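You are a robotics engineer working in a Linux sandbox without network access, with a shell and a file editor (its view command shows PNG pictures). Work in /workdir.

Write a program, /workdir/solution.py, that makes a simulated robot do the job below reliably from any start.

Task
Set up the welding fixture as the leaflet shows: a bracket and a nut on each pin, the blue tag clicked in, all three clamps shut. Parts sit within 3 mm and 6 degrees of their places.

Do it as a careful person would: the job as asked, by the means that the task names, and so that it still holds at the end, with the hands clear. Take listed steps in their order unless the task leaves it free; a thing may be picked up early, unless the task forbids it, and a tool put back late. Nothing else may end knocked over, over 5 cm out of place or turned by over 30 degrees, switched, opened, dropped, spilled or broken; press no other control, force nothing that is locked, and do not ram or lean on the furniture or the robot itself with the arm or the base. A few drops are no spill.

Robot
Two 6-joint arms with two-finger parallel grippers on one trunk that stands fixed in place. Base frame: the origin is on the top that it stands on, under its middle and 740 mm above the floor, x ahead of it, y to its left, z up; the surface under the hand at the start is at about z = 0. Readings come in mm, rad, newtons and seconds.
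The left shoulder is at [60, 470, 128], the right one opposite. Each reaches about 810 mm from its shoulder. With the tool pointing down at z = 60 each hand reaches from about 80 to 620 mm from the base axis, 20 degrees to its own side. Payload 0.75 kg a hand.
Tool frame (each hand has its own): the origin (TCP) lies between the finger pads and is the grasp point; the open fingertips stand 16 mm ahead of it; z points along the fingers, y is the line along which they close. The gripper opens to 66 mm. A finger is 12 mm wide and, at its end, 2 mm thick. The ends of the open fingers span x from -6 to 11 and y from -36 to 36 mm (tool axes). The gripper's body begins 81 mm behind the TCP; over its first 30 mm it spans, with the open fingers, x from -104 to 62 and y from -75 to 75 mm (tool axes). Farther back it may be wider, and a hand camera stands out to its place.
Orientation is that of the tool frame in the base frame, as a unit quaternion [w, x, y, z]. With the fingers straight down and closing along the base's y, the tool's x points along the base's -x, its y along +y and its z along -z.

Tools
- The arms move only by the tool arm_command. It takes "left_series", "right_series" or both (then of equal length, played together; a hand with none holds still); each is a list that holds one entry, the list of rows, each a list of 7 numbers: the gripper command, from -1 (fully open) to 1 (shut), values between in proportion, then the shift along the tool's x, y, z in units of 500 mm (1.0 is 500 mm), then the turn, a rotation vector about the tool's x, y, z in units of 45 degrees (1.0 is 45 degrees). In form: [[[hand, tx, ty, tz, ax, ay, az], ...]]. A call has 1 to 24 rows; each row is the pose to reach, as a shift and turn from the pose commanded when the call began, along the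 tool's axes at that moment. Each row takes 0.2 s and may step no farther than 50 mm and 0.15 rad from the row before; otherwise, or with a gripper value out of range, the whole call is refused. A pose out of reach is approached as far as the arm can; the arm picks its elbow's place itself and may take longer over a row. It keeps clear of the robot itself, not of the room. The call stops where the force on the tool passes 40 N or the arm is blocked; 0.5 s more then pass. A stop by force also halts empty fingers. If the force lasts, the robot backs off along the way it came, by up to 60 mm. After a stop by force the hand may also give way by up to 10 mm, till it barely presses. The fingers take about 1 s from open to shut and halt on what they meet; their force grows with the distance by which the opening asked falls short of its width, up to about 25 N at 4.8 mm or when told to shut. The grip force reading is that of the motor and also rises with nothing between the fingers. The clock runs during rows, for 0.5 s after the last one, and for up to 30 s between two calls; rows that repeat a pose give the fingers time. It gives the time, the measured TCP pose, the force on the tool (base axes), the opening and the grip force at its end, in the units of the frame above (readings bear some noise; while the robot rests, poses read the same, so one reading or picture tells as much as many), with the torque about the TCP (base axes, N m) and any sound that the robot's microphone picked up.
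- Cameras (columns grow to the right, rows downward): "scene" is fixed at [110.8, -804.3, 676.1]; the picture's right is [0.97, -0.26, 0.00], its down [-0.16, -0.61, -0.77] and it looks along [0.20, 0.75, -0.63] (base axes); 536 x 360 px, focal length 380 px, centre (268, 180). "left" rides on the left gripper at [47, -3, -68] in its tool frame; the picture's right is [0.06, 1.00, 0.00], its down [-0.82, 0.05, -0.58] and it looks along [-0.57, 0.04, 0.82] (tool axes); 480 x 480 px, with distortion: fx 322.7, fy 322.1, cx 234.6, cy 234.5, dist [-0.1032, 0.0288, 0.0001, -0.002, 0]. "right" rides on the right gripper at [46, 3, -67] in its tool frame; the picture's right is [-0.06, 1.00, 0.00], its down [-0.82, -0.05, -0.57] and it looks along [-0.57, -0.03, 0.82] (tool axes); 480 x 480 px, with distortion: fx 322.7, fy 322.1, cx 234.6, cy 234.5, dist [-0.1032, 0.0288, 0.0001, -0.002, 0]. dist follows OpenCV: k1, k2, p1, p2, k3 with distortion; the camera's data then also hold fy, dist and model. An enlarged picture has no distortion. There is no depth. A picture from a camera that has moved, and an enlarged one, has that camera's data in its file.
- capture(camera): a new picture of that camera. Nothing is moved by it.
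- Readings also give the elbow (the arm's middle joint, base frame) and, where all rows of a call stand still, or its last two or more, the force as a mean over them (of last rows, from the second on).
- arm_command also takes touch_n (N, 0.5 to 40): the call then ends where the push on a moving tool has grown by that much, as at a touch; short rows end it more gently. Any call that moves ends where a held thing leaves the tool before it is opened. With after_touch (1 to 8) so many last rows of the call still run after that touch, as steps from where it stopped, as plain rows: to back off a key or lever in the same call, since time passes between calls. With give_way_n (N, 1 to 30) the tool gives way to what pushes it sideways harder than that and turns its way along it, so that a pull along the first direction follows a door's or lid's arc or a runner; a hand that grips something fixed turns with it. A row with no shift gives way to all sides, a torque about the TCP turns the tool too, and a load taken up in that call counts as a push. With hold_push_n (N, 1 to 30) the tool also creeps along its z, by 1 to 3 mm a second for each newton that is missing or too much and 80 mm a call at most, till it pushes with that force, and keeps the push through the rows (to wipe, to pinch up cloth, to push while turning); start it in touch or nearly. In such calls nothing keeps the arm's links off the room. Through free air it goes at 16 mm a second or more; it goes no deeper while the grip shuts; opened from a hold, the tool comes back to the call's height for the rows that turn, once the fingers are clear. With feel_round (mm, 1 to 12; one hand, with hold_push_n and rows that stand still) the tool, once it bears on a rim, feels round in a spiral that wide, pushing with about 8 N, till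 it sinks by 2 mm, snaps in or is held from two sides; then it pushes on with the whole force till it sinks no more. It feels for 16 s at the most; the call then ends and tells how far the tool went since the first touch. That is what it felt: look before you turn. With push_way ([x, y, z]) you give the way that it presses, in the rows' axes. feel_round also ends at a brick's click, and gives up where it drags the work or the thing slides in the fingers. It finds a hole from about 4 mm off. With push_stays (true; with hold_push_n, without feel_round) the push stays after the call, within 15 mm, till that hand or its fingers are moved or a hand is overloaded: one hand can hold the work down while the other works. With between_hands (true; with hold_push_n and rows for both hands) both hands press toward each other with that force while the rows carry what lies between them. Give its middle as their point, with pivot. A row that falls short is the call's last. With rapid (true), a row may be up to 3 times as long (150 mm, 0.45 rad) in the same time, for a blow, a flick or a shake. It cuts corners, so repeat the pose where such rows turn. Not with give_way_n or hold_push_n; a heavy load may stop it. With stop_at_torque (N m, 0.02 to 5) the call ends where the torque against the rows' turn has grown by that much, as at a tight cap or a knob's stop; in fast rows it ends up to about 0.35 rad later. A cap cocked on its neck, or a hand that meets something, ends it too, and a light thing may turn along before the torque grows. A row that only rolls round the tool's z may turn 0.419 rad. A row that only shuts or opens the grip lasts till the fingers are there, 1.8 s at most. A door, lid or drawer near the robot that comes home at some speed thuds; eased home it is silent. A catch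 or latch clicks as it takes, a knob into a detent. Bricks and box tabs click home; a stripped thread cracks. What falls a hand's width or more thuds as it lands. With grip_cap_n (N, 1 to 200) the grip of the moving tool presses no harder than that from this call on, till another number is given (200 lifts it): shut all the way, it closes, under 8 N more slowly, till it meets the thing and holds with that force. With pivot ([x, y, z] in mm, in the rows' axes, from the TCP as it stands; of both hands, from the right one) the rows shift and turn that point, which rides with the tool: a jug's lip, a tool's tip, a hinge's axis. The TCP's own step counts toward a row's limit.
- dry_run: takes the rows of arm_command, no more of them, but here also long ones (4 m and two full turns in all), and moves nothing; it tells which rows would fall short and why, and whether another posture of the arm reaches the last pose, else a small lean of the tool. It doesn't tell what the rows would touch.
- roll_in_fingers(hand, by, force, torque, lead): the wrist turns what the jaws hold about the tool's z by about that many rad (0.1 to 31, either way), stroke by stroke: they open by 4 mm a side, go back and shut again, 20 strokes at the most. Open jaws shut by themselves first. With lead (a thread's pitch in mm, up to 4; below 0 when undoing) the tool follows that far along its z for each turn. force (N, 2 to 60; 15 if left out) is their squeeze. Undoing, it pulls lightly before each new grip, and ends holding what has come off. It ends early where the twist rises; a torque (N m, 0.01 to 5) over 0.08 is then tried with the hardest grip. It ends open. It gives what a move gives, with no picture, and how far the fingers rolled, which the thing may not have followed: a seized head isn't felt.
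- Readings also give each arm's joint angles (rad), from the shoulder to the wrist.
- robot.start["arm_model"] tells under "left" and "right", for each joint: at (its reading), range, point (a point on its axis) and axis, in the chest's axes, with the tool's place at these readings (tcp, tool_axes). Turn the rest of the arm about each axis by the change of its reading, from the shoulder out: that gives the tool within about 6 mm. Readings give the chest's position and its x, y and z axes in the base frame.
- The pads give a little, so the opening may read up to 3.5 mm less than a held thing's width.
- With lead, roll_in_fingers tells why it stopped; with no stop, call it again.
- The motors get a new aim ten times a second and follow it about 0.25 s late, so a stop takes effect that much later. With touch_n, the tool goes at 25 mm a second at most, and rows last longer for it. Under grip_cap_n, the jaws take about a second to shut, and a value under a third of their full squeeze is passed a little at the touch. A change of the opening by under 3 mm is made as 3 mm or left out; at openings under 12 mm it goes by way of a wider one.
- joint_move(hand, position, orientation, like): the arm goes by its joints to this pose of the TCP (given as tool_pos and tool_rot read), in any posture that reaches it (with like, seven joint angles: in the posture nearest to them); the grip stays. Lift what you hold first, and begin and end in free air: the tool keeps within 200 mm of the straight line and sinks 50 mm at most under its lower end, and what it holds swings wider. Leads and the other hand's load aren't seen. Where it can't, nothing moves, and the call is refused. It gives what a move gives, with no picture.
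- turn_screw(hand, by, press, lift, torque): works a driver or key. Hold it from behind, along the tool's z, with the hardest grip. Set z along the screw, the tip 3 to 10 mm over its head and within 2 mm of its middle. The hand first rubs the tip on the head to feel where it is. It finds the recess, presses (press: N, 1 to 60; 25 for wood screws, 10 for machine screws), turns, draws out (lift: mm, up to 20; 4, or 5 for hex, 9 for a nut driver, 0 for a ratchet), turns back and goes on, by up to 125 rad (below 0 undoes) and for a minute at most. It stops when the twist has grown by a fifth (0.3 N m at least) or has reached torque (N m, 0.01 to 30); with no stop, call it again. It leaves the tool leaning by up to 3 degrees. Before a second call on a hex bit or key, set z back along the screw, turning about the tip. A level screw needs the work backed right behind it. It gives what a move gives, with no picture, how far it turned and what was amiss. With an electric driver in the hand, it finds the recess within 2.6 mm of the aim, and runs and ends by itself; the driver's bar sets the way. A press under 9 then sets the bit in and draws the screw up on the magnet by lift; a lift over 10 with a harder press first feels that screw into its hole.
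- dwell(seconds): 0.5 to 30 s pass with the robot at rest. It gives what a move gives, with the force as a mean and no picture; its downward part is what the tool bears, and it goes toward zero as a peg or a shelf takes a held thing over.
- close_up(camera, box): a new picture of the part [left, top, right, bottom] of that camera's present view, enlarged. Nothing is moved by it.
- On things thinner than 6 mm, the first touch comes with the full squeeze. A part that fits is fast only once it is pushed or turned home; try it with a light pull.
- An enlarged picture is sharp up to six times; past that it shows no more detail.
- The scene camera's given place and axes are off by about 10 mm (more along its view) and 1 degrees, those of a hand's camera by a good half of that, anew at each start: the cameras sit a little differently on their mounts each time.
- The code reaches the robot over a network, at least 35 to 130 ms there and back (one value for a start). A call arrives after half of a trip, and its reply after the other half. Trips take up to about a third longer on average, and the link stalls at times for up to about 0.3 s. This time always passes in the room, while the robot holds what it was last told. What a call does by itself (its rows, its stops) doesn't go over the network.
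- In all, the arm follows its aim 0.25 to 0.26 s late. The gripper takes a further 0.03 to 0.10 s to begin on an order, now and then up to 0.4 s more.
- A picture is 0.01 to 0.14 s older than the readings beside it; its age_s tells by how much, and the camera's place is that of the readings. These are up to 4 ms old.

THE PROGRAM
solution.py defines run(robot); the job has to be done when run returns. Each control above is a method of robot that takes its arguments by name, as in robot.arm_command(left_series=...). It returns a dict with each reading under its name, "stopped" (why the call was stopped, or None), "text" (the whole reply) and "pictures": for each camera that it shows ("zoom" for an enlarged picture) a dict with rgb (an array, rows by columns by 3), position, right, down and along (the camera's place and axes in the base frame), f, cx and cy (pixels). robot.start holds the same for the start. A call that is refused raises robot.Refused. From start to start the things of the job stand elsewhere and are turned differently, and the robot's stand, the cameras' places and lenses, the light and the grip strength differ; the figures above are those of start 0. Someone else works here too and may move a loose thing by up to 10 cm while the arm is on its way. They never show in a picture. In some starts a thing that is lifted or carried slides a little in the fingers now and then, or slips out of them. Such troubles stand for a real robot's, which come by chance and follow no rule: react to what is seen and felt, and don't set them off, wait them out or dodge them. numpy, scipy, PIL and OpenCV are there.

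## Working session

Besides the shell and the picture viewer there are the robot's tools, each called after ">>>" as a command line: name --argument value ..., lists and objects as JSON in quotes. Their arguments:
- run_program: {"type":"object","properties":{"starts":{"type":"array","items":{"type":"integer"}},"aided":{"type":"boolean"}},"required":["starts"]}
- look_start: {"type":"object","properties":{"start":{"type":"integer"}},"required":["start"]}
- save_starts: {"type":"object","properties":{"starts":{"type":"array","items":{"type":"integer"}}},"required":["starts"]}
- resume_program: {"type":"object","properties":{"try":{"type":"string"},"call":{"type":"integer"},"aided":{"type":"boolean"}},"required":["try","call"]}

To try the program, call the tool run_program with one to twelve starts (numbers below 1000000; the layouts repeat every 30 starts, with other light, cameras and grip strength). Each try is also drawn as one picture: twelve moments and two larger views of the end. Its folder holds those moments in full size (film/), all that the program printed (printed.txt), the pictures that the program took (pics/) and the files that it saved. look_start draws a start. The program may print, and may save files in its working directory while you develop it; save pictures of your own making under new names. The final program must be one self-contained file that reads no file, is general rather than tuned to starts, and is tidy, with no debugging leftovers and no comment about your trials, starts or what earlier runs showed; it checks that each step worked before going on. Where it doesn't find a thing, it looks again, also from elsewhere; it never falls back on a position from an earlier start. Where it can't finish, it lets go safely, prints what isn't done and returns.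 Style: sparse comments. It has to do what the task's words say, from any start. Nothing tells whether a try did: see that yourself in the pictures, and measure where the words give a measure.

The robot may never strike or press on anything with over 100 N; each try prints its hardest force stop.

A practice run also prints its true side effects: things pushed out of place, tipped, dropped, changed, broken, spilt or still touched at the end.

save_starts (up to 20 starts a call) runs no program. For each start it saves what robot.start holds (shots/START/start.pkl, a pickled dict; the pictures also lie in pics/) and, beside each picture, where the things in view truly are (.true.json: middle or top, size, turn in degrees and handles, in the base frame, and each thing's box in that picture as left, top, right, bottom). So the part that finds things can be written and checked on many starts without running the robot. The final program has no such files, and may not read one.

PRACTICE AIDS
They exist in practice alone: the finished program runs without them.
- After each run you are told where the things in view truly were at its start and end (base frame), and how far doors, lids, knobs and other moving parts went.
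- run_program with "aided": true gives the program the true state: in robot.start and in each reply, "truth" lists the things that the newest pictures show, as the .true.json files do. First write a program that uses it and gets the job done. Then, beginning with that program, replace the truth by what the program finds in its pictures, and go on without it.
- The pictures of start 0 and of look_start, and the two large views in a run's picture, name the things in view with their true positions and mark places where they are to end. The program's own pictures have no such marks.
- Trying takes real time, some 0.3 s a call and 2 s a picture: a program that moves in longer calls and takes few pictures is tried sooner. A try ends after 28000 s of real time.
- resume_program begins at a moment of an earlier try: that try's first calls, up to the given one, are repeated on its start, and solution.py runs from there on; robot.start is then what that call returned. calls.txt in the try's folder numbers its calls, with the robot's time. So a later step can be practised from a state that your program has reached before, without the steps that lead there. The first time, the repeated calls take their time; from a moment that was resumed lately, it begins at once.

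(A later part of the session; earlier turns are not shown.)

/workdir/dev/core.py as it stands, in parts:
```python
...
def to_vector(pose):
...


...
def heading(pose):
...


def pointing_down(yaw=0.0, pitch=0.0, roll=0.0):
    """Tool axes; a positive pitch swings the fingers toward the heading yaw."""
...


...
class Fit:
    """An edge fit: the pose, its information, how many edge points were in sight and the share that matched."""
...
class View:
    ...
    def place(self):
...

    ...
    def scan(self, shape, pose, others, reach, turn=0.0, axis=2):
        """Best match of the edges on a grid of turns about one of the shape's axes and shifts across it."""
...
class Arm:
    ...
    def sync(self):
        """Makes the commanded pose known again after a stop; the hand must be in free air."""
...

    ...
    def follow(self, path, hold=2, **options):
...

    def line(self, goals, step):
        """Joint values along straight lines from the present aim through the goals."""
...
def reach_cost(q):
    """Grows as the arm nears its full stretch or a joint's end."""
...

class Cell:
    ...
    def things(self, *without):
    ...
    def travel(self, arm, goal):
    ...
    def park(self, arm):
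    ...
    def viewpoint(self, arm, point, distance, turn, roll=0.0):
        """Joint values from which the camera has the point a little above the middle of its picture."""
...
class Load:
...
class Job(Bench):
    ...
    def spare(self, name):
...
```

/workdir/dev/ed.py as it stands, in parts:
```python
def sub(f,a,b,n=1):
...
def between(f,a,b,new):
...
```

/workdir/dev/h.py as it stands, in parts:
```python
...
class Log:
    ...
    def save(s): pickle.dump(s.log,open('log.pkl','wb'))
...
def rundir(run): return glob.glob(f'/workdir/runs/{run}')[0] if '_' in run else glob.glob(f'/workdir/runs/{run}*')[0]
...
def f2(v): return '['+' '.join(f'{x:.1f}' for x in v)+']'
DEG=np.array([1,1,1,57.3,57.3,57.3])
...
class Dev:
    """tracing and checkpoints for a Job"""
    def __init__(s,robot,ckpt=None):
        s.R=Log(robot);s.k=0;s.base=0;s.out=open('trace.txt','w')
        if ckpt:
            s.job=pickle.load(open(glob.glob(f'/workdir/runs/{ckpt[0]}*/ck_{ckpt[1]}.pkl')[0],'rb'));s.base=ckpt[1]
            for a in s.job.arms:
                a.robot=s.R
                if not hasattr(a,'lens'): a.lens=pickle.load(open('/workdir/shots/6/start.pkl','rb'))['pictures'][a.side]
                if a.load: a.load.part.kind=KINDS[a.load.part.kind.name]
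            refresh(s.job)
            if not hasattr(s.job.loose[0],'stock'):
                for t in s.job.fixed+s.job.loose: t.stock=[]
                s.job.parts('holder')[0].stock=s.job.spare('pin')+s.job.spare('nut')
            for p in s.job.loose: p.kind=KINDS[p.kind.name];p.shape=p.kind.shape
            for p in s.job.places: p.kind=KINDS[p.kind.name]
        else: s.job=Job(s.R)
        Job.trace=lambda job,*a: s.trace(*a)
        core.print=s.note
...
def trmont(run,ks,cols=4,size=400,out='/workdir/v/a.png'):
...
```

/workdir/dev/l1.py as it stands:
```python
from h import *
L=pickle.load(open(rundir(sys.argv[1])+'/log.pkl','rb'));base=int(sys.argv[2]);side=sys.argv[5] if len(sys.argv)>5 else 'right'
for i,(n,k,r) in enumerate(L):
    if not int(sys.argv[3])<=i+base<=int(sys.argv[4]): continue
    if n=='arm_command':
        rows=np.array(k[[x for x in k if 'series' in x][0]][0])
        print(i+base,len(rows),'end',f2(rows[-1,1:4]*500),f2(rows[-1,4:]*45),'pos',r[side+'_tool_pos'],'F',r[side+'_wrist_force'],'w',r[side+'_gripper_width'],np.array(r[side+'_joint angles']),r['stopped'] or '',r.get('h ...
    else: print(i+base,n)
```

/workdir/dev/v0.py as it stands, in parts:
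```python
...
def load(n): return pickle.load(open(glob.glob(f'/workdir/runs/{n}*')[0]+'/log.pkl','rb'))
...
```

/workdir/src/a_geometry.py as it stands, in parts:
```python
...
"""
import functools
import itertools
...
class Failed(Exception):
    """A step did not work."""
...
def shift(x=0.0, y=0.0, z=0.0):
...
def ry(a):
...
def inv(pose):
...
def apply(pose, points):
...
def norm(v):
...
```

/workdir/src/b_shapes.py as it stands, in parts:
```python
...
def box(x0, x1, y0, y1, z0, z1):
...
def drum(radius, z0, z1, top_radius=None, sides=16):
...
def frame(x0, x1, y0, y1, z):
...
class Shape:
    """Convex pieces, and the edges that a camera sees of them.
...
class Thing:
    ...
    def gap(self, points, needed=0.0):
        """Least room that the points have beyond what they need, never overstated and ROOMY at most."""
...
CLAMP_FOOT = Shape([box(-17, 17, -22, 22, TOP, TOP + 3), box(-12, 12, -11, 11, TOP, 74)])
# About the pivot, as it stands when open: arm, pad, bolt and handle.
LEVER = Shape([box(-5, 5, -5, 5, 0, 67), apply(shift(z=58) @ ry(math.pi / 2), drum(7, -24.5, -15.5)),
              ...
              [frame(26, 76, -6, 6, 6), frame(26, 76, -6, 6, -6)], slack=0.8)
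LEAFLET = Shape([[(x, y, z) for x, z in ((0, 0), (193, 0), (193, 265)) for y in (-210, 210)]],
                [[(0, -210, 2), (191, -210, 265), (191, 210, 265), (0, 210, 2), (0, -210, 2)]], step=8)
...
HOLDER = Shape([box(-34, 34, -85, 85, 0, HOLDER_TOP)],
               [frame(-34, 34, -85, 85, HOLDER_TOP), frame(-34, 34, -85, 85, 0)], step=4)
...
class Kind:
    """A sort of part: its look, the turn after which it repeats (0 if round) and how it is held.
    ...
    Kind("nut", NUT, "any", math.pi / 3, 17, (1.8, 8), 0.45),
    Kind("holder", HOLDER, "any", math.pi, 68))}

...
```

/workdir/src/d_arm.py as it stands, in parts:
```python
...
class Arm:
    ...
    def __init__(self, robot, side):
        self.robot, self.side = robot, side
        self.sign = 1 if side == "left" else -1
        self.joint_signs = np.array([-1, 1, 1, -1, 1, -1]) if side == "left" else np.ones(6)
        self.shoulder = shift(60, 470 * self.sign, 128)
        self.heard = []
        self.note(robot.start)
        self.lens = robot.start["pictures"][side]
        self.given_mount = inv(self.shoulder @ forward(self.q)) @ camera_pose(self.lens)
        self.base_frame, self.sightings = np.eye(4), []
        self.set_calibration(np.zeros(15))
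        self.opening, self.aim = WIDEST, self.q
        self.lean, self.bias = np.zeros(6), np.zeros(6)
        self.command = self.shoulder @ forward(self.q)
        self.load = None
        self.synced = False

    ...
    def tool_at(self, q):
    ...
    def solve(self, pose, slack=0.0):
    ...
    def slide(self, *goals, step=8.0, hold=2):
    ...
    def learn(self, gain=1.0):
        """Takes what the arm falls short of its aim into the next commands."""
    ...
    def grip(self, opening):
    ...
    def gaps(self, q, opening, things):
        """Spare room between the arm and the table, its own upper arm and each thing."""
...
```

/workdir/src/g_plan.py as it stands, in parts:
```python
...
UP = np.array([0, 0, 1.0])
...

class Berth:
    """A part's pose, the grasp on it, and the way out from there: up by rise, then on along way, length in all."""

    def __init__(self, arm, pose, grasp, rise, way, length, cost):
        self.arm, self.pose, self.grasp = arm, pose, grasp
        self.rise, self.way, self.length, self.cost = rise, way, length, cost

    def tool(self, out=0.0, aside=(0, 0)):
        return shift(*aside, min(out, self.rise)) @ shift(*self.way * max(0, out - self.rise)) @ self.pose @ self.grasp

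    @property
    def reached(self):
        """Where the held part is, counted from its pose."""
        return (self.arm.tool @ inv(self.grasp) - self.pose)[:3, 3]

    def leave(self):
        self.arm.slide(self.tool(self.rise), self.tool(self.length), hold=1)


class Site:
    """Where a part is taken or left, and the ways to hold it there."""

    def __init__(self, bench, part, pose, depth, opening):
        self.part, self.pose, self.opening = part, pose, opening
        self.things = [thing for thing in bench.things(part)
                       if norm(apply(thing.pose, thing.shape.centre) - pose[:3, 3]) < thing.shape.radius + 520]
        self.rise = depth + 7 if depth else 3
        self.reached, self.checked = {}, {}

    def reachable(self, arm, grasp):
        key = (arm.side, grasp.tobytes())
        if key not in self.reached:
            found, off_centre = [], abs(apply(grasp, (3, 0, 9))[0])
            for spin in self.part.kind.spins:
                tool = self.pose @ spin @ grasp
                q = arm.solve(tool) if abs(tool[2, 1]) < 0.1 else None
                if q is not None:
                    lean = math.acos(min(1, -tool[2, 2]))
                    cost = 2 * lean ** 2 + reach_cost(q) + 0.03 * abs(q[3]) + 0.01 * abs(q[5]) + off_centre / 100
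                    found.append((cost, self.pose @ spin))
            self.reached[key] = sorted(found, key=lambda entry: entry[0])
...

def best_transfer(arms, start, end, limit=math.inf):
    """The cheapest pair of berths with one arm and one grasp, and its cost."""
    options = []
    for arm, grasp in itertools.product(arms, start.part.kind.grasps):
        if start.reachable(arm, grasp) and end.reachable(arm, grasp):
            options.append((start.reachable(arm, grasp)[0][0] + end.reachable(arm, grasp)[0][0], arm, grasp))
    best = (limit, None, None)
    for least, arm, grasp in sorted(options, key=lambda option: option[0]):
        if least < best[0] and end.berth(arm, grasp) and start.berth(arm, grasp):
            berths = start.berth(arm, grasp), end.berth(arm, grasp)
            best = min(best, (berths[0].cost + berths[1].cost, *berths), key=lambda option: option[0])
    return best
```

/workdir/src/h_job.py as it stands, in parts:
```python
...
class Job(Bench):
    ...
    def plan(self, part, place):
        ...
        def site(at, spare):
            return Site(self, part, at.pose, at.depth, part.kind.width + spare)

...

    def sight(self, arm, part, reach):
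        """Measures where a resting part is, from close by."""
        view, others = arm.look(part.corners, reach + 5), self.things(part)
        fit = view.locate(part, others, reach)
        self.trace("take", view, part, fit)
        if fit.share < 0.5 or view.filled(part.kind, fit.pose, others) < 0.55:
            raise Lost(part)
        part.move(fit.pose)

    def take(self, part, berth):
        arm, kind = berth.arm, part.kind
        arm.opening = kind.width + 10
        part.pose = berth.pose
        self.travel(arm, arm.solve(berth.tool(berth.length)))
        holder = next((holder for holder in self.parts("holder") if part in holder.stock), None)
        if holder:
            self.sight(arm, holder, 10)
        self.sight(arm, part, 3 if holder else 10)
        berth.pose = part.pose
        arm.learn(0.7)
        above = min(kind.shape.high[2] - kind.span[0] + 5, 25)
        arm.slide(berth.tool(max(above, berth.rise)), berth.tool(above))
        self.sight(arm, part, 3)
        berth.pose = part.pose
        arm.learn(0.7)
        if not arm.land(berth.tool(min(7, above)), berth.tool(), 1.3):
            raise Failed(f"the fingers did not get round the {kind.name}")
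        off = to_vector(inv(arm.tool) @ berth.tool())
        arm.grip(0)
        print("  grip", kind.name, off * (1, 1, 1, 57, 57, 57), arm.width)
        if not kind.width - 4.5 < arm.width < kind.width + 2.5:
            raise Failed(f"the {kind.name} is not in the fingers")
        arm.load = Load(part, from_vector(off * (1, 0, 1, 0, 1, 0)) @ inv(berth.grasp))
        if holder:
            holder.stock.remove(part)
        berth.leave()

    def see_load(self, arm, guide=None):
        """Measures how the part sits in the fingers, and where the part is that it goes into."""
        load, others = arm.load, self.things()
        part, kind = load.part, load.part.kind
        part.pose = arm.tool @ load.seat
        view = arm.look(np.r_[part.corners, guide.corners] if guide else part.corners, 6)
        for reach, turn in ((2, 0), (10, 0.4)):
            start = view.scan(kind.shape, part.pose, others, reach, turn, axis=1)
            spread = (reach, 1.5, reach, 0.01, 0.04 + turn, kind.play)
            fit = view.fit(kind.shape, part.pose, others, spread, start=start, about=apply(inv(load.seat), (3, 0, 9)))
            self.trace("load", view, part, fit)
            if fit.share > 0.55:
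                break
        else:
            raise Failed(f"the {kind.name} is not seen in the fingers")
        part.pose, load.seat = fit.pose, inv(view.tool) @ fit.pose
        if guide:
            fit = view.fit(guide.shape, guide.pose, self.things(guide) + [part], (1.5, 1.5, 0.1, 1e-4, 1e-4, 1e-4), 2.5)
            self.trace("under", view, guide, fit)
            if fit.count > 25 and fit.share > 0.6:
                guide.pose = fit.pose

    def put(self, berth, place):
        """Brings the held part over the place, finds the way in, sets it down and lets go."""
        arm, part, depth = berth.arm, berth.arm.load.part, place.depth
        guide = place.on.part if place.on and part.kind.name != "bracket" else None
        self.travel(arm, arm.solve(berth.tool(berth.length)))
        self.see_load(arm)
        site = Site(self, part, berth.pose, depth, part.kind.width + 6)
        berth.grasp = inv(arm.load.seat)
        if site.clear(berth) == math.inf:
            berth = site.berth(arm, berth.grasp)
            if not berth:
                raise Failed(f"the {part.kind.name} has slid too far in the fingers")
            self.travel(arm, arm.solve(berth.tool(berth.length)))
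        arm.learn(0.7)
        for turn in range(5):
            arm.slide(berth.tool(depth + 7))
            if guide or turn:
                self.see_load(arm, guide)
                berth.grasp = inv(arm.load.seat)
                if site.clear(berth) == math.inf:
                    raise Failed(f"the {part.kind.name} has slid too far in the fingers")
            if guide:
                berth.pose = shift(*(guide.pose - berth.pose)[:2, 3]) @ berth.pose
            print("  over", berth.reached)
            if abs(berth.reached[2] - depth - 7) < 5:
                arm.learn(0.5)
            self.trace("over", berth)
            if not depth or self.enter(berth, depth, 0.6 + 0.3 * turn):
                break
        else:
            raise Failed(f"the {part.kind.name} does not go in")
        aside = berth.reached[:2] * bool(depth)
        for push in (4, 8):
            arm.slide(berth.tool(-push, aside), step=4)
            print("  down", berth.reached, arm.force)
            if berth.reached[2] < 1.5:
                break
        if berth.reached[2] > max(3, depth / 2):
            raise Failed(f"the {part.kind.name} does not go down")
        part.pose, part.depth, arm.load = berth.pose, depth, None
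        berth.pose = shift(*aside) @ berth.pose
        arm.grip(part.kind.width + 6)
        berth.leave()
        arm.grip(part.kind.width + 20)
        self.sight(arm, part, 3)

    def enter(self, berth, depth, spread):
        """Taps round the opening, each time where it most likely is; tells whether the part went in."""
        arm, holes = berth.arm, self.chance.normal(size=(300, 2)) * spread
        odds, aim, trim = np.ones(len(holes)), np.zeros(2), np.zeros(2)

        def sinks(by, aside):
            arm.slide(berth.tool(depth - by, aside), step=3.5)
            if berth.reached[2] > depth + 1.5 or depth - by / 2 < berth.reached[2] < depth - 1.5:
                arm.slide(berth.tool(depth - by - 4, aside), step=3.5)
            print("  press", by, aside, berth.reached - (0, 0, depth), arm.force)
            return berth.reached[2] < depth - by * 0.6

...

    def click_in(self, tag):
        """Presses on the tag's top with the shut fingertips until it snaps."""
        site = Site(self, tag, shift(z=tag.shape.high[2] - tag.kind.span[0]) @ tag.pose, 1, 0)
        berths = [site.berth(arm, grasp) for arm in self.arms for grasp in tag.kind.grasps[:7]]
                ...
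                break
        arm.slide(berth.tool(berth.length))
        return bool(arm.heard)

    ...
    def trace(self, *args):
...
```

View /workdir/v/a.png

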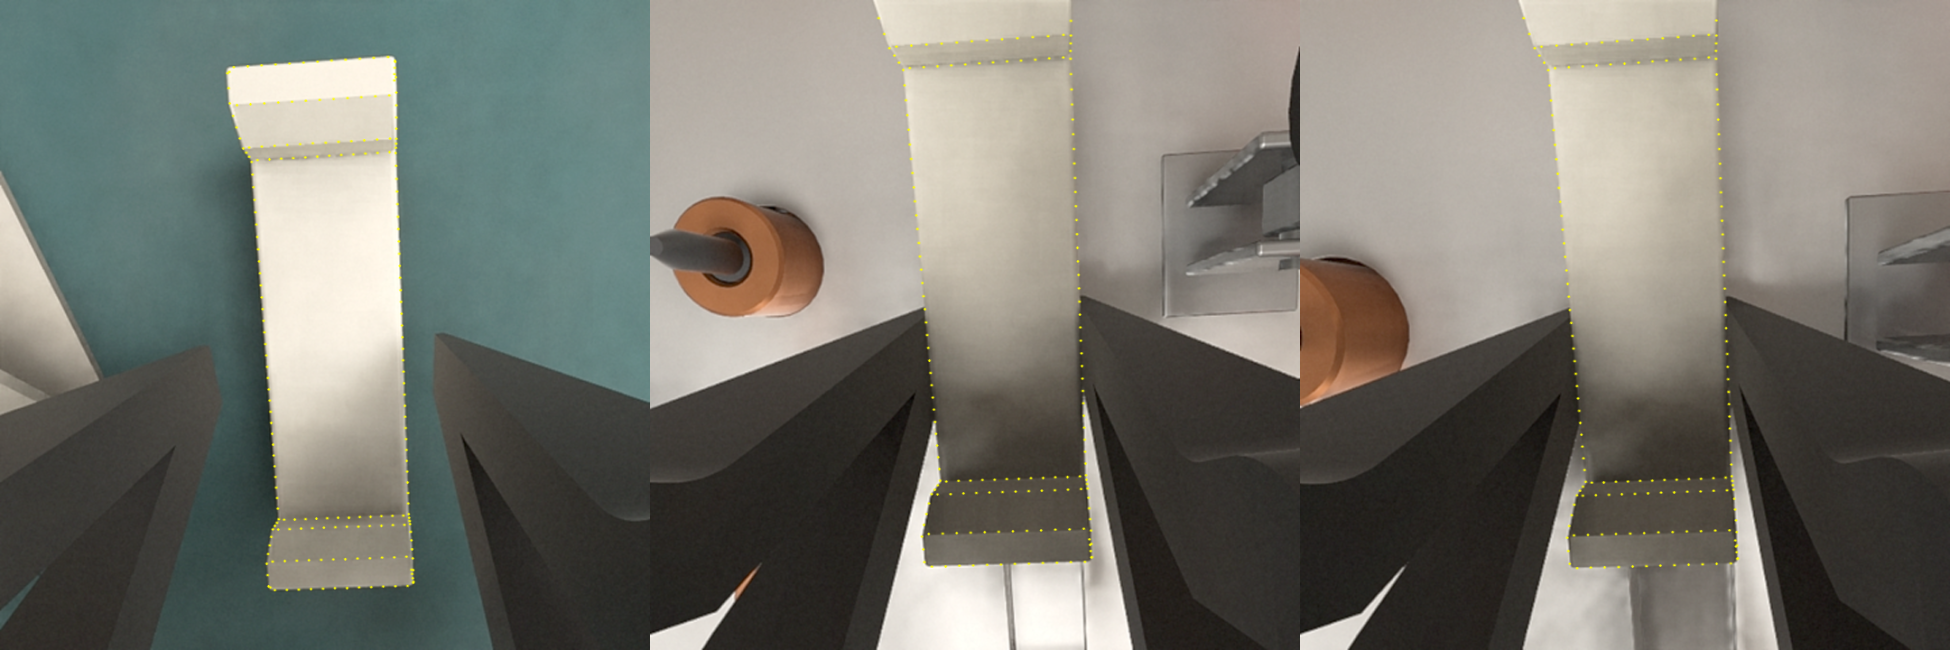

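```bash
cd /workdir/dev; cat > e1.py <<'E'
from ed import *
between('b_shapes.py','# About the pivot','LEAFLET =','''# About the pivot, as it stands when open: arm, pad, bolt and stem, and the handle.
LEVER_ARM = Shape([box(-5, 5, -5, 5, 0, 67), apply(shift(z=58) @ ry(math.pi / 2), drum(7, -24.5, -15.5)),
                   box(-16, 11, -3, 3, 55, 61), box(0, 25, -4, 4, -4, 4)])
HANDLE = Shape([box(25, 77, -6.5, 6.5, -6.5, 6.5)])
LEVER = Shape(LEVER_ARM.pieces + HANDLE.pieces, [frame(26, 76, -6, 6, 6), frame(26, 76, -6, 6, -6)], slack=0.8)
''')
sub('b_shapes.py','''    Kind("holder", HOLDER, "any", math.pi, 68))}''','''    Kind("holder", HOLDER, "any", math.pi, 68),
    Kind("handle", HANDLE, "red", 2 * math.pi, 13))}''')
between('g_plan.py','class Berth','def best_transfer','''class Berth:
    """A part's pose, the grasp on it, and the way out from there: up by rise, then on along way, length in all."""

    def __init__(self, arm, pose, grasp, rise, way, cost):
        self.arm, self.pose, self.grasp = arm, pose, grasp
        self.rise, self.way, self.length, self.cost = rise, way, 0.0, cost

    def tool(self, out=0.0, aside=(0, 0)):
        return shift(*aside, min(out, self.rise)) @ shift(*self.way * max(0, out - self.rise)) @ self.pose @ self.grasp

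    @property
    def reached(self):
        """Where the held part is, counted from its pose."""
        return (self.arm.tool @ inv(self.grasp) - self.pose)[:3, 3]

    def leave(self):
        ahead = [self.tool(self.rise, self.reached[:2])] if self.reached[2] < self.rise else []
        self.arm.slide(*ahead, self.tool(self.length), hold=1)
        self.arm.berth = None


class Site:
    """Where a part of some kind is taken or left, or the bare hand works, and the ways to reach in there."""

    def __init__(self, things, pose, depth, opening, kind=None):
        self.kind, self.pose, self.opening = kind, pose, opening
        self.things = [thing for thing in things
                       if norm(apply(thing.pose, thing.shape.centre) - pose[:3, 3]) < thing.shape.radius + 520]
        self.rise = depth + 7 if depth else 3
        self.reached, self.checked = {}, {}

    def reachable(self, arm, grasp):
        key = (arm.side, grasp.tobytes())
        if key not in self.reached:
            found, off_centre = [], abs(apply(grasp, (3, 0, 9))[0])
            for spin in self.kind.spins if self.kind else [np.eye(4)]:
                tool = self.pose @ spin @ grasp
                q = arm.solve(tool) if abs(tool[2, 1]) < 0.1 else None
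                if q is not None:
                    lean = math.acos(min(1, -tool[2, 2]))
                    cost = 2 * lean ** 2 + reach_cost(q) + 0.03 * abs(q[3]) + 0.01 * abs(q[5]) + off_centre / 100
                    found.append((cost, self.pose @ spin))
            self.reached[key] = sorted(found, key=lambda entry: entry[0])
        return self.reached[key]

    def berth(self, arm, grasp):
        key = (arm.side, grasp.tobytes())
        if key not in self.checked:
            best = None
            for cost, pose in self.reachable(arm, grasp):
                back = -(pose @ grasp)[:3, 2]
                for extra, way in enumerate([UP, back, back + (-0.5, 0, 0), back * (3, 3, 1)]):
                    if best and cost + 0.04 * extra >= best.cost:
                        break
                    berth = Berth(arm, pose, grasp, self.rise, way / norm(way), cost + 0.04 * extra)
                    berth.cost += self.clear(berth)
                    if berth.cost < (best.cost if best else math.inf):
                        best = berth
                    if berth.length < self.rise:
                        break
            self.checked[key] = best
        return self.checked[key]

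    def clear(self, berth):
        """Follows the way out until the hand is well clear, which sets its length; returns what its tightness costs."""
        arm, tightness = berth.arm, 0.0
        for out in [*np.linspace(0, self.rise, 2 + int(self.rise / 12)), *np.arange(self.rise + 11, 125, 11)]:
            q = arm.solve(berth.tool(out))
            if q is None:
                break
            room = arm.gaps(q, self.opening, self.things)[1:].min()
            if self.kind and out > self.rise:
                points = apply(berth.tool(out) @ inv(berth.grasp), self.kind.cloud)
                room = min([room] + [thing.gap(points) + 3 for thing in self.things])
            if room < 0.5:
                break
            berth.length, tightness = out, max(tightness, 0.6 * max(0, 1 - room / 6) ** 2)
            if out >= max(45, self.rise + 15) and room > 13:
                return tightness + reach_cost(q) / 2
        return math.inf


''')
sub('g_plan.py','start.part.kind.grasps','start.kind.grasps')
sub('d_arm.py','        self.load = None\n','        self.load, self.berth = None, None\n')
sub('h_job.py','return Site(self, part, at.pose, at.depth, part.kind.width + spare)','return Site(self.things(part), at.pose, at.depth, part.kind.width + spare, part.kind)')
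sub('h_job.py','''        self.travel(arm, arm.solve(berth.tool(berth.length)))
        holder =''','''        self.approach(berth)
        holder =''')
sub('h_job.py','''    def sight(self''','''    def approach(self, berth):
        arm = berth.arm
        self.travel(arm, arm.solve(berth.tool(berth.length), slack=0.12))
        arm.berth = berth

    def sight(self''')
between('h_job.py','        for reach, turn in ((2, 0), (10, 0.4)):','        if guide:','''        best = Fit(part.pose)
        for reach, turn in ((2, 0), (6, 0.15), (14, 0.4)):
            if best.share < 0.8:
                start = view.scan(kind.shape, part.pose, others, reach, turn, axis=1)
                spread = (reach, 1.5, reach, 0.01, 0.04 + turn, kind.play)
                fit = view.fit(kind.shape, part.pose, others, spread, start=start, about=apply(inv(load.seat), (3, 0, 9)))
                best = fit if fit.share > best.share + 0.04 else best
        self.trace("load", view, part, best)
        if best.share < 0.5:
            raise Failed(f"the {kind.name} is not seen in the fingers")
        part.pose, load.seat = best.pose, inv(view.tool) @ best.pose
''')
between('h_job.py','    def put(self','    def enter(','''    def put(self, berth, place):
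        """Brings the held part over the place, finds the way in, sets it down and lets go."""
        arm, part, depth = berth.arm, berth.arm.load.part, place.depth
        guide = place.on.part if place.on and part.kind.name != "bracket" else None
        site = Site(self.things(part), berth.pose, depth, part.kind.width + 6, part.kind)
        self.approach(berth)
        self.see_load(arm)
        berth.grasp = inv(arm.load.seat)
        if site.clear(berth) == math.inf:
            berth = site.berth(arm, berth.grasp)
            if not berth:
                raise Failed(f"the {part.kind.name} has slid too far in the fingers")
            self.approach(berth)
        arm.learn(0.7)
        for turn in range(5):
            arm.slide(berth.tool(depth + 7))
            if depth:
                self.see_load(arm, guide)
                berth.grasp = inv(arm.load.seat)
                if site.clear(copy.copy(berth)) == math.inf:
                    raise Failed(f"the {part.kind.name} has slid too far in the fingers")
            if guide:
                berth.pose = shift(*(guide.pose - berth.pose)[:2, 3]) @ berth.pose
            print("  over", berth.reached)
            if norm(arm.tool[:3, 3] - arm.tool_at(arm.aim)[:3, 3]) < 5:
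                arm.learn(0.5)
            self.trace("over", berth)
            if (not depth or self.enter(berth, depth, 0.6 + 0.3 * turn)) and self.lower(berth, depth):
                break
        else:
            raise Failed(f"the {part.kind.name} does not go in")
        part.pose, part.depth, arm.load = berth.pose, depth, None
        arm.grip(part.kind.width + 6)
        berth.leave()
        arm.grip(part.kind.width + 20)
        self.sight(arm, part, 3)
        if guide:
            part.pose[:2, 3] = guide.pose[:2, 3]

    def lower(self, berth, depth):
        """Sets down a part that has found its way in; tells whether it got to the bottom."""
        aside = berth.reached[:2] * bool(depth)
        for push in (4, 8):
            berth.arm.slide(berth.tool(-push, aside), step=4)
            print("  down", berth.reached, berth.arm.force)
            if berth.reached[2] < 1.5:
                return True
        return berth.reached[2] < max(3, depth / 3)

''')
sub('a_geometry.py','import functools','import copy\nimport functools')
sub('h_job.py','''site = Site(self, tag, shift(z=tag.shape.high[2] - tag.kind.span[0]) @ tag.pose, 1, 0)''','''site = Site(self.things(tag), shift(z=tag.shape.high[2] - tag.kind.span[0]) @ tag.pose, 1, 0, tag.kind)''')
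sub('h_job.py','''        self.travel(arm, arm.solve(berth.tool(berth.length)))
        arm.grip(0)''','''        self.approach(berth)
        arm.grip(0)''')
sub('h_job.py','''        arm.slide(berth.tool(berth.length))
        return bool''','''        berth.leave()
        return bool''')
E
python3 e1.py; python3 build.py; sed -i 's/^                a.robot=s.R/                a.robot=s.R;a.berth=getattr(a,"berth",None)/' h.py; python3 q3.py | head -3
```

```text
block [160.2 -269.7 -0.1] -100.0 right True 0.99 pitch -24 off 6 [0.0 0.0 1.0] 69 [-0.0 -0.4 0.9] 61.0 0.9s
block [160.2 -269.7 -0.1] 0.0 right True 0.99 pitch -24 off 6 [0.0 0.0 1.0] 69 [-0.0 -0.4 0.9] 61.0 0.6s
block [272.2 -249.0 -0.1] -100.0 right True 1.0 pitch -24 off 6 [0.0 0.0 1.0] 47 [-0.0 -0.4 0.9] 61.0 0.8s
```

>>> resume_program --try "021_start6" --call 265

```text
start 6: the program crashed; ended at 644 s after 49 calls; force stops 1, the hardest at 49 N; side effects: none; picture: runs/027_start6/film.png
truly, at the start (base frame, mm): copper electrode middle [417.0, -314.0, 15.0], turned -112.0 degrees; white rest block middle [517.0, -199.0, 21.0], turned -20.0 degrees; bracket blank middle [185.0, 345.0, 17.0], turned 12.0 degrees; weld nut middle [193.0, -165.0, 24.0], turned -98.0 degrees; copper electrode middle [277.0, -473.0, 15.0], turned -159.0 degrees; black locating pin middle [248.0, -209.0, 31.0], turned -98.0 degrees; white rest block middle [47.0, -173.0, 21.0], turned -82.0 degrees; bracket blank middle [388.0, 481.0, 17.0], turned -135.0 degrees; weld nut middle [253.0, -173.0, 24.0], turned -98.0 degrees; copper electrode middle [324.0, -351.0, 15.0], turned 28.0 degrees; black locating pin middle [307.0, -217.0, 31.0], turned -98.0 degrees; white rest block middle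 [405.0, -220.0, 21.0], turned 117.0 degrees; bracket blank middle [444.0, 205.0, 17.0], turned 84.0 degrees; weld nut middle [312.0, -182.0, 24.0], turned -98.0 degrees; blue data tag middle [407.0, -150.0, 13.0], turned 83.0 degrees; middle red clamp middle [404.0, 50.0, 79.0], turned to 90.0 degrees (shut 0.0, open 90.0)
truly, at the end (base frame, mm): copper electrode middle [245.0, -50.0, 23.0], turned -66.0 degrees; white rest block middle [321.0, 50.0, 29.0], turned 90.0 degrees; bracket blank middle [185.0, 345.0, 17.0], turned 12.0 degrees; weld nut middle [192.0, -168.0, 24.0], turned -98.0 degrees; copper electrode middle [244.0, 150.0, 23.0], turned 153.0 degrees; white rest block middle [320.0, 149.0, 29.0], turned 90.0 degrees; bracket blank middle [388.0, 481.0, 17.0], turned -135.0 degrees; weld nut middle [251.0, -176.0, 24.0], turned -98.0 degrees; copper electrode middle [244.0, 50.0, 23.0], turned 74.0 degrees; white rest block middle [320.0, -50.0, 29.0], turned -90.0 degrees; bracket blank middle [444.0, 205.0, 17.0], turned 84.0 degrees; weld nut middle [310.0, -184.0, 24.0], turned -97.0 degrees; blue data tag middle [183.0, 0.0, 21.0], turned 82.0 degrees; left red clamp middle [404.0, 150.0, 79.0], turned to 90.0 degrees (shut 0.0, open 90.0); pin and nut holder middle [248.0, -194.0, 13.0], turned -98.0 degrees; middle red clamp middle [404.0, 50.0, 79.0], turned to 90.0 degrees (shut 0.0, open 90.0)
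truly, parts that move: middle red clamp turns from 0 (shut) to 90 (open) degrees: 90 at the start, 90 to 90 on the way, 90 at the end; left red clamp turns from 0 (shut) to 90 (open) degrees: 90 at the start, 90 to 90 on the way, 90 at the end; right red clamp turns from 0 (shut) to 90 (open) degrees: 90 at the start, 90 to 90 on the way, 90 at the end
Traceback (most recent call last):
  File "solution.py", line 8, in run
    while any(not p.part for p in j.places): j.step(); D.ckpt('step')
                                             ~~~~~~^^
  File "/workdir/dev/core.py", line 1495, in step
    self.take(part, pick)
    ~~~~~~~~~^^^^^^^^^^^^
  File "/workdir/dev/core.py", line 1360, in take
    if not arm.land(berth.tool(min(7, above)), berth.tool(), 1.3):
           ~~~~~~~~^^^^^^^^^^^^^^^^^^^^^^^^^^^^^^^^^^^^^^^^^^^^^^
  File "/workdir/dev/core.py", line 821, in land
    self.slide(near, *[near] * bool(attempt), goal, step=5, hold=3)
    ~~~~~~~~~~^^^^^^^^^^^^^^^^^^^^^^^^^^^^^^^^^^^^^^^^^^^^^^^^^^^^^
  File "/workdir/dev/core.py", line 810, in slide
    raise Failed(stop)
core.Failed: stopped in row 7 (left hand): the force on the tool passed its limit at 49 N (the readings are from after the stop); the commanded pose is now the measured one
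```

```bash
cd /workdir/dev; cat ../runs/027_start6/trace.txt; python3 l1.py 027 265 307 320 left; python3 -c "
from h import *
import glob
n=len(glob.glob(rundir('027')+'/tr_*.jpg'));trmont('027',range(n-1,n+1),2,700)"
```

```text
265 move block right True 1.0 24
269 #1 take block r [0.1 0.4 -0.2 -0.0 -0.0 0.0] 212 0.92 1.00 x1.4
271 #2 take block r [-0.0 0.3 -0.2 -0.0 -0.0 0.0] 206 0.92 0.95 x1.3
274   grip block [1.2 0.1 0.3 -0.1 0.3 -0.0] 23.1
279 #3 load block r [0.8 -0.2 -0.3 0.0 -0.6 -0.2] 168 0.82 0.59 x1.2
281 #4 load block r [1.4 -0.2 -0.2 -0.0 -0.2 0.0] 169 0.82 0.58 x1.2
281   over [0.4 -1.0 16.3]
281 ckpt over
282   press 5 [0.0 0.0] [1.1 0.4 -4.8] [1.8 2.7 3.0]
283   down [1.3 1.4 0.0] [0.4 0.6 9.2]
287 #5 take block r [0.2 1.0 -0.3 0.0 -0.0 0.2] 215 0.80 0.81 x1.8
287 ckpt step
287 move block right True 0.99 24
290 #6 take block r [-0.5 0.4 0.0 0.0 -0.0 0.1] 224 0.94 1.00 x1.7
292 #7 take block r [0.0 0.1 0.0 0.1 0.0 0.0] 278 0.99 1.00 x1.3
294   grip block [-0.3 0.3 0.3 -0.2 0.0 0.2] 23.1
298 #8 load block r [1.1 -0.4 -0.3 -0.0 -0.7 0.0] 167 0.83 0.58 x1.0
300 #9 load block r [1.1 -0.3 -0.2 0.1 0.0 0.0] 167 0.86 0.69 x1.0
300   over [0.2 -1.5 16.4]
300 ckpt over
301   press 5 [0.0 0.0] [1.1 1.1 -3.0] [2.2 -0.2 8.1]
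303   press 5 [-0.4 -0.7] [0.6 1.1 -4.1] [1.0 -1.4 8.7]
304   down [1.3 1.4 0.6] [-0.9 -4.8 11.0]
308 #10 take block r [0.0 0.5 -0.2 0.0 -0.0 0.1] 213 0.92 0.95 x1.8
308 ckpt step
308 move bracket left True 0.72 0
311 #11 take bracket l [-0.6 -2.0 0.1 0.0 0.0 -0.9] 139 0.73 0.99 x1.0
313 #12 take bracket l [0.3 0.3 0.2 -0.0 0.0 0.2] 143 0.76 0.99 x1.0
307 2 end [0.0 0.0 0.0] [0.0 0.0 0.0] pos [270.5, 448.7, 279.8] F [-0.6, 0.4, -0.1] w 48.0 [ 0.1  -0.47  0.    1.85  0.01  1.76  0.1 ]  
308 close_up
309 18 end [-260.3 -38.6 -318.1] [21.5 -18.8 -89.2] pos [270.5, 448.6, 279.8] F [-0.1, 0.4, 0.1] w 48.0 [ 0.1  -0.47  0.    1.85  0.01  1.76  0.1 ]  
310 13 end [-135.7 48.7 215.8] [-1.9 -1.0 -47.8] pos [410.3, 495.1, 68.9] F [2.7, -0.8, 4.2] w 55.2 [-0.05  0.1   0.    2.   -0.04  1.03  0.79]  
311 capture
312 6 end [1.6 1.5 23.3] [0.0 0.2 1.0] pos [407.0, 495.5, 45.8] F [2.2, -0.5, 3.8] w 55.2 [-0.06  0.14  0.    2.04 -0.03  0.95  0.77]  
313 capture
314 9 end [1.2 -1.4 25.3] [0.0 -0.0 -0.3] pos [408.7, 495.9, 35.6] F [-2.6, 0.2, 1.8] w 55.2 [-0.06  0.16  0.    2.06 -0.04  0.91  0.79] stopped in row 7 (left hand): the force on the tool passed its limit at 49 N (the readings are from after the stop); the commanded pose is now the measured one 
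```

View /workdir/v/a.png

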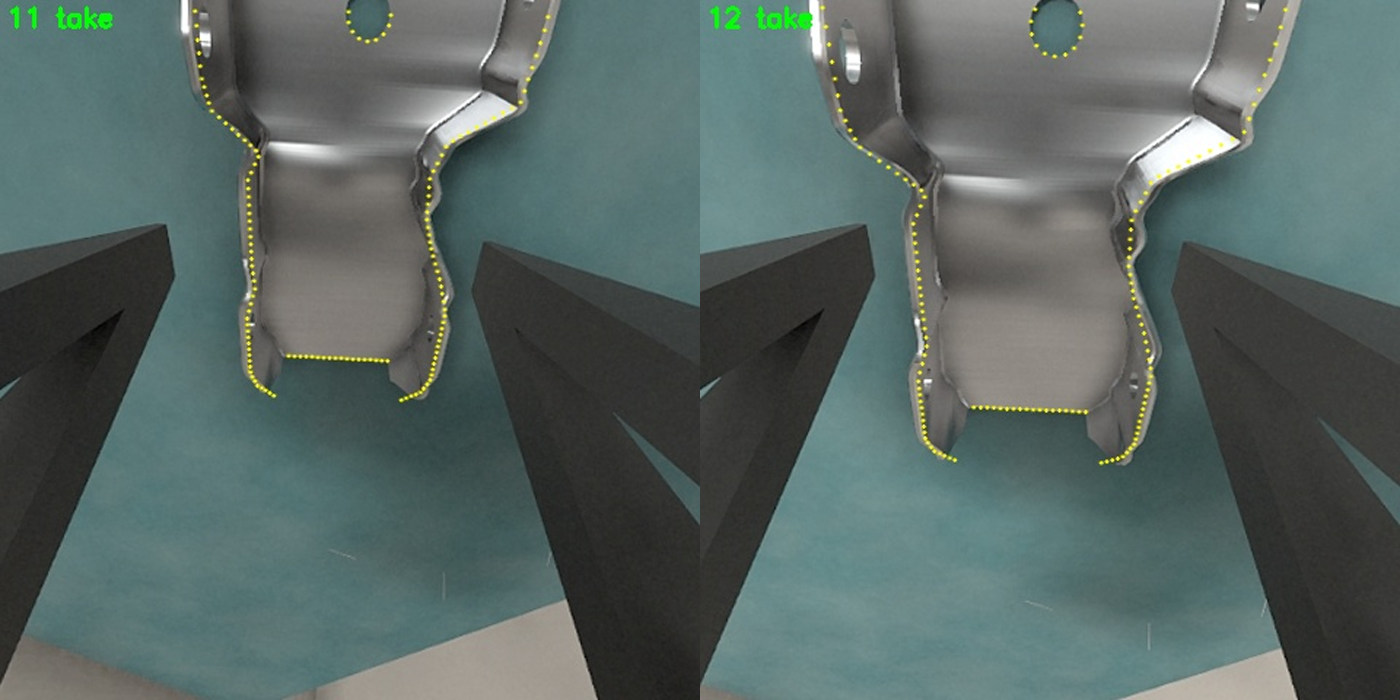

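View /workdir/runs/027_start6/film.png

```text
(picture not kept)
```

```bash
cd /workdir/dev; cat > ../solution.py <<'E'
import sys; sys.path.insert(0,'/workdir/dev')
from h import *
def run(robot):
    D=Dev(robot,('027',308));j=D.job;R,L=j.arms
    part=max(j.spare('bracket'),key=lambda p:p.pose[1,3])
    j.active=L;j.park(R) if False else None
    j.active=R
    L.opening=66
    def tool(x,y,up,yaw=math.pi): return part.pose@shift(x,y,11+up)@pointing_down(yaw)@shift(-3,0,-9)
    j.travel(L,L.solve(tool(-35,0,50)))
    try:
      for x in (-35,-45,-55,-70,-28):
        L.slide(tool(x,0,40));L.learn(.7);j.sight(L,part,8);L.slide(tool(x,.5,25));L.learn(.7)
        stop=L.follow(L.line([tool(x,.5,0)],3),touch_n=12)
        rel=to_vector(inv(part.pose)@L.tool@shift(3,0,9))
        print(x,'stop',stop,f2(rel[:3]),f2(L.force))
        if not stop:
            L.grip(0);rel=to_vector(inv(part.pose)@L.tool@shift(3,0,9))
            print('  width',L.width,f2(rel[:3]))
            j.sight(L,part,6);print('  after',f2(to_vector(inv(part.pose)@L.tool@shift(3,0,9))[:3]),math.degrees(heading(inv(part.pose)@L.tool)))
            if x==-35:
                L.load=Load(part,inv(L.tool)@part.pose);g=inv(L.load.seat);p=part.pose
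                L.slide(shift(z=30)@p@g);j.see_load(L);print('  lifted',f2(to_vector(g@L.load.seat)*DEG),f2(L.force))
                robot.dwell(seconds=5);D.R.n+=1;j.see_load(L);print('  later',f2(to_vector(g@L.load.seat)*DEG))
                L.slide(shift(z=-2)@p@inv(L.load.seat),step=4);L.load=None;part.pose=p
            L.grip(66)
        L.slide(tool(x,0,40));L.sync()
    finally: D.R.save()
E
```

```text
(no output)
```

>>> resume_program --try "027_start6" --call 308

```text
start 6: the program ran to its end; ended at 713 s after 47 calls; force stops 0; side effects: none; picture: runs/028_start6/film.png
truly, at the start (base frame, mm): copper electrode middle [417.0, -314.0, 15.0], turned -112.0 degrees; white rest block middle [517.0, -199.0, 21.0], turned -20.0 degrees; bracket blank middle [185.0, 345.0, 17.0], turned 12.0 degrees; weld nut middle [193.0, -165.0, 24.0], turned -98.0 degrees; copper electrode middle [277.0, -473.0, 15.0], turned -159.0 degrees; black locating pin middle [248.0, -209.0, 31.0], turned -98.0 degrees; white rest block middle [47.0, -173.0, 21.0], turned -82.0 degrees; bracket blank middle [388.0, 481.0, 17.0], turned -135.0 degrees; weld nut middle [253.0, -173.0, 24.0], turned -98.0 degrees; copper electrode middle [324.0, -351.0, 15.0], turned 28.0 degrees; black locating pin middle [307.0, -217.0, 31.0], turned -98.0 degrees; white rest block middle [405.0, -220.0, 21.0], turned 117.0 degrees; bracket blank middle [444.0, 205.0, 17.0], turned 84.0 degrees; weld nut middle [312.0, -182.0, 24.0], turned -98.0 degrees; blue data tag middle [407.0, -150.0, 13.0], turned 83.0 degrees; middle red clamp middle [404.0, 50.0, 79.0], turned to 90.0 degrees (shut 0.0, open 90.0)
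truly, at the end (base frame, mm): copper electrode middle [245.0, -50.0, 23.0], turned -66.0 degrees; white rest block middle [321.0, 50.0, 29.0], turned 90.0 degrees; bracket blank middle [185.0, 345.0, 17.0], turned 12.0 degrees; weld nut middle [192.0, -168.0, 24.0], turned -98.0 degrees; copper electrode middle [244.0, 150.0, 23.0], turned 153.0 degrees; white rest block middle [320.0, 149.0, 29.0], turned 90.0 degrees; bracket blank middle [383.0, 484.0, 17.0], turned -133.0 degrees; weld nut middle [251.0, -176.0, 24.0], turned -98.0 degrees; copper electrode middle [244.0, 50.0, 23.0], turned 74.0 degrees; white rest block middle [320.0, -50.0, 29.0], turned -90.0 degrees; bracket blank middle [444.0, 205.0, 17.0], turned 84.0 degrees; weld nut middle [310.0, -184.0, 24.0], turned -97.0 degrees; blue data tag middle [183.0, 0.0, 21.0], turned 82.0 degrees; left red clamp middle [404.0, 150.0, 79.0], turned to 90.0 degrees (shut 0.0, open 90.0); pin and nut holder middle [248.0, -194.0, 13.0], turned -98.0 degrees; middle red clamp middle [404.0, 50.0, 79.0], turned to 90.0 degrees (shut 0.0, open 90.0)
truly, parts that move: middle red clamp turns from 0 (shut) to 90 (open) degrees: 90 at the start, 90 to 90 on the way, 90 at the end; left red clamp turns from 0 (shut) to 90 (open) degrees: 90 at the start, 90 to 90 on the way, 90 at the end; right red clamp turns from 0 (shut) to 90 (open) degrees: 90 at the start, 90 to 90 on the way, 90 at the end
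-35 stop None [-36.1 0.7 11.1] [2.5 0.4 4.0]
  width 56.1 [-35.8 0.7 10.4]
  after [-36.3 2.2 10.1] -0.32152874068539833
  lifted [0.3 -0.8 1.6 0.0 -0.5 -0.3] [-1.3 0.4 -8.6]
  later [0.5 -0.9 1.6 -0.2 -0.4 -0.3]
-45 stop None [-45.0 -0.1 11.5] [2.2 0.5 3.9]
  width 55.8 [-44.6 -0.4 10.0]
  after [-45.1 1.8 9.8] -0.40230115738612326
-55 stop None [-55.1 0.4 11.6] [2.3 -0.4 3.8]
  width 54.9 [-54.8 0.1 10.0]
  after [-55.5 1.4 9.9] 0.015908618163313452
-70 stop None [-70.0 0.1 11.8] [2.5 -0.1 3.5]
  width 52.2 [-69.8 0.4 11.1]
  after [-70.6 0.9 10.6] 1.5609772798809456
-28 stop None [-27.9 1.8 11.9] [2.1 0.1 4.2]
  width 56.4 [-27.6 1.7 11.4]
  after [-27.6 2.6 11.6] -0.08086069250074693
```

```bash
cd /workdir/dev; cat > ../solution.py <<'E'
import sys; sys.path.insert(0,'/workdir/dev')
from h import *
def run(robot):
    D=Dev(robot,('027',308));j=D.job;R,L=j.arms
    part=max(j.spare('bracket'),key=lambda p:p.pose[1,3])
    L.opening=66;c=apply(part.pose,(-15,0,10));n=0
    try:
      for yaw in np.radians(np.arange(-150,151,30)):
        for pitch,d in ((-.45,190),(.25,190)):
            q=j.viewpoint(L,c,d,pointing_down(yaw-.05,pitch))
            if q is None or j.room(L,q,j.things())<15 or (n:=n+1)>24: continue
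            j.travel(L,q);j.sight(L,part,5)
    finally: D.R.save()
E
```

```text
(no output)
```

>>> resume_program --try "027_start6" --call 308

```text
start 6: the program ran to its end; ended at 710 s after 46 calls; force stops 0; side effects: none; picture: runs/029_start6/film.png
truly, at the start (base frame, mm): copper electrode middle [417.0, -314.0, 15.0], turned -112.0 degrees; white rest block middle [517.0, -199.0, 21.0], turned -20.0 degrees; bracket blank middle [185.0, 345.0, 17.0], turned 12.0 degrees; weld nut middle [193.0, -165.0, 24.0], turned -98.0 degrees; copper electrode middle [277.0, -473.0, 15.0], turned -159.0 degrees; black locating pin middle [248.0, -209.0, 31.0], turned -98.0 degrees; white rest block middle [47.0, -173.0, 21.0], turned -82.0 degrees; bracket blank middle [388.0, 481.0, 17.0], turned -135.0 degrees; weld nut middle [253.0, -173.0, 24.0], turned -98.0 degrees; copper electrode middle [324.0, -351.0, 15.0], turned 28.0 degrees; black locating pin middle [307.0, -217.0, 31.0], turned -98.0 degrees; white rest block middle [405.0, -220.0, 21.0], turned 117.0 degrees; bracket blank middle [444.0, 205.0, 17.0], turned 84.0 degrees; weld nut middle [312.0, -182.0, 24.0], turned -98.0 degrees; blue data tag middle [407.0, -150.0, 13.0], turned 83.0 degrees; middle red clamp middle [404.0, 50.0, 79.0], turned to 90.0 degrees (shut 0.0, open 90.0)
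truly, at the end (base frame, mm): copper electrode middle [245.0, -50.0, 23.0], turned -66.0 degrees; white rest block middle [321.0, 50.0, 29.0], turned 90.0 degrees; bracket blank middle [185.0, 345.0, 17.0], turned 12.0 degrees; weld nut middle [192.0, -168.0, 24.0], turned -98.0 degrees; copper electrode middle [244.0, 150.0, 23.0], turned 153.0 degrees; white rest block middle [320.0, 149.0, 29.0], turned 90.0 degrees; bracket blank middle [388.0, 481.0, 17.0], turned -135.0 degrees; weld nut middle [251.0, -176.0, 24.0], turned -98.0 degrees; copper electrode middle [244.0, 50.0, 23.0], turned 74.0 degrees; white rest block middle [320.0, -50.0, 29.0], turned -90.0 degrees; bracket blank middle [444.0, 205.0, 17.0], turned 84.0 degrees; weld nut middle [310.0, -184.0, 24.0], turned -97.0 degrees; blue data tag middle [183.0, 0.0, 21.0], turned 82.0 degrees; left red clamp middle [404.0, 150.0, 79.0], turned to 90.0 degrees (shut 0.0, open 90.0); pin and nut holder middle [248.0, -194.0, 13.0], turned -98.0 degrees; middle red clamp middle [404.0, 50.0, 79.0], turned to 90.0 degrees (shut 0.0, open 90.0)
truly, parts that move: middle red clamp turns from 0 (shut) to 90 (open) degrees: 90 at the start, 90 to 90 on the way, 90 at the end; right red clamp turns from 0 (shut) to 90 (open) degrees: 90 at the start, 90 to 90 on the way, 90 at the end; left red clamp turns from 0 (shut) to 90 (open) degrees: 90 at the start, 90 to 90 on the way, 90 at the end
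```

```bash
cd /workdir/dev; cat ../runs/029_start6/trace.txt; python3 -c "
from h import *
trmont('029',[1,2,5,6,9,10,13,14,17,18,21,22],4,480)"
```

```text
312 #1 take bracket l [0.1 -1.4 0.2 -0.0 0.0 -0.5] 240 0.74 1.00 x1.4
314 #2 take bracket l [-0.4 0.4 0.1 -0.0 0.0 -0.5] 233 0.75 0.94 x1.6
316 #3 take bracket l [0.4 0.0 0.0 0.0 0.0 1.6] 240 0.70 0.99 x1.3
318 #4 take bracket l [-0.6 -0.2 0.1 0.0 0.0 -1.6] 235 0.73 0.95 x1.6
320 #5 take bracket l [0.5 0.1 0.1 -0.0 0.0 0.5] 240 0.81 1.00 x1.5
322 #6 take bracket l [-0.7 -0.6 0.1 0.0 0.0 -0.2] 235 0.77 0.84 x1.6
324 #7 take bracket l [0.5 0.3 0.1 -0.0 0.0 0.4] 226 0.75 1.00 x1.5
326 #8 take bracket l [-0.3 -0.3 0.1 0.0 -0.0 -0.4] 223 0.74 0.78 x1.5
328 #9 take bracket l [0.3 0.4 0.1 -0.0 0.0 0.5] 192 0.78 1.00 x1.3
330 #10 take bracket l [-0.2 -0.8 0.1 0.0 0.0 -0.3] 191 0.77 0.78 x1.4
332 #11 take bracket l [0.1 0.5 0.0 -0.0 0.0 -0.1] 230 0.80 1.00 x1.5
334 #12 take bracket l [0.1 -0.8 0.0 0.0 -0.0 -0.1] 237 0.83 0.80 x1.5
336 #13 take bracket l [-0.2 0.9 0.0 -0.0 0.0 0.0] 240 0.77 1.00 x1.4
338 #14 take bracket l [0.4 -0.5 0.1 0.0 0.0 -0.1] 240 0.76 0.95 x1.6
340 #15 take bracket l [-0.1 0.1 -0.0 -0.0 0.0 0.2] 240 0.81 1.00 x1.3
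342 #16 take bracket l [0.4 0.0 0.0 -0.0 -0.0 -0.1] 240 0.78 0.97 x1.6
344 #17 take bracket l [-0.7 0.2 -0.0 -0.0 0.0 0.1] 240 0.79 1.00 x1.5
346 #18 take bracket l [0.7 0.0 0.0 -0.0 -0.0 -0.5] 238 0.77 0.80 x1.6
348 #19 take bracket l [-0.7 -0.2 0.0 -0.0 0.0 0.4] 221 0.80 1.00 x1.4
350 #20 take bracket l [0.4 1.5 0.1 -0.1 0.0 0.5] 215 0.68 0.71 x1.3
352 #21 take bracket l [0.2 -1.1 0.1 -0.0 0.0 -0.1] 204 0.77 1.00 x1.3
354 #22 take bracket l [-0.3 0.8 -0.0 -0.0 0.0 -0.4] 192 0.71 0.71 x1.3
```

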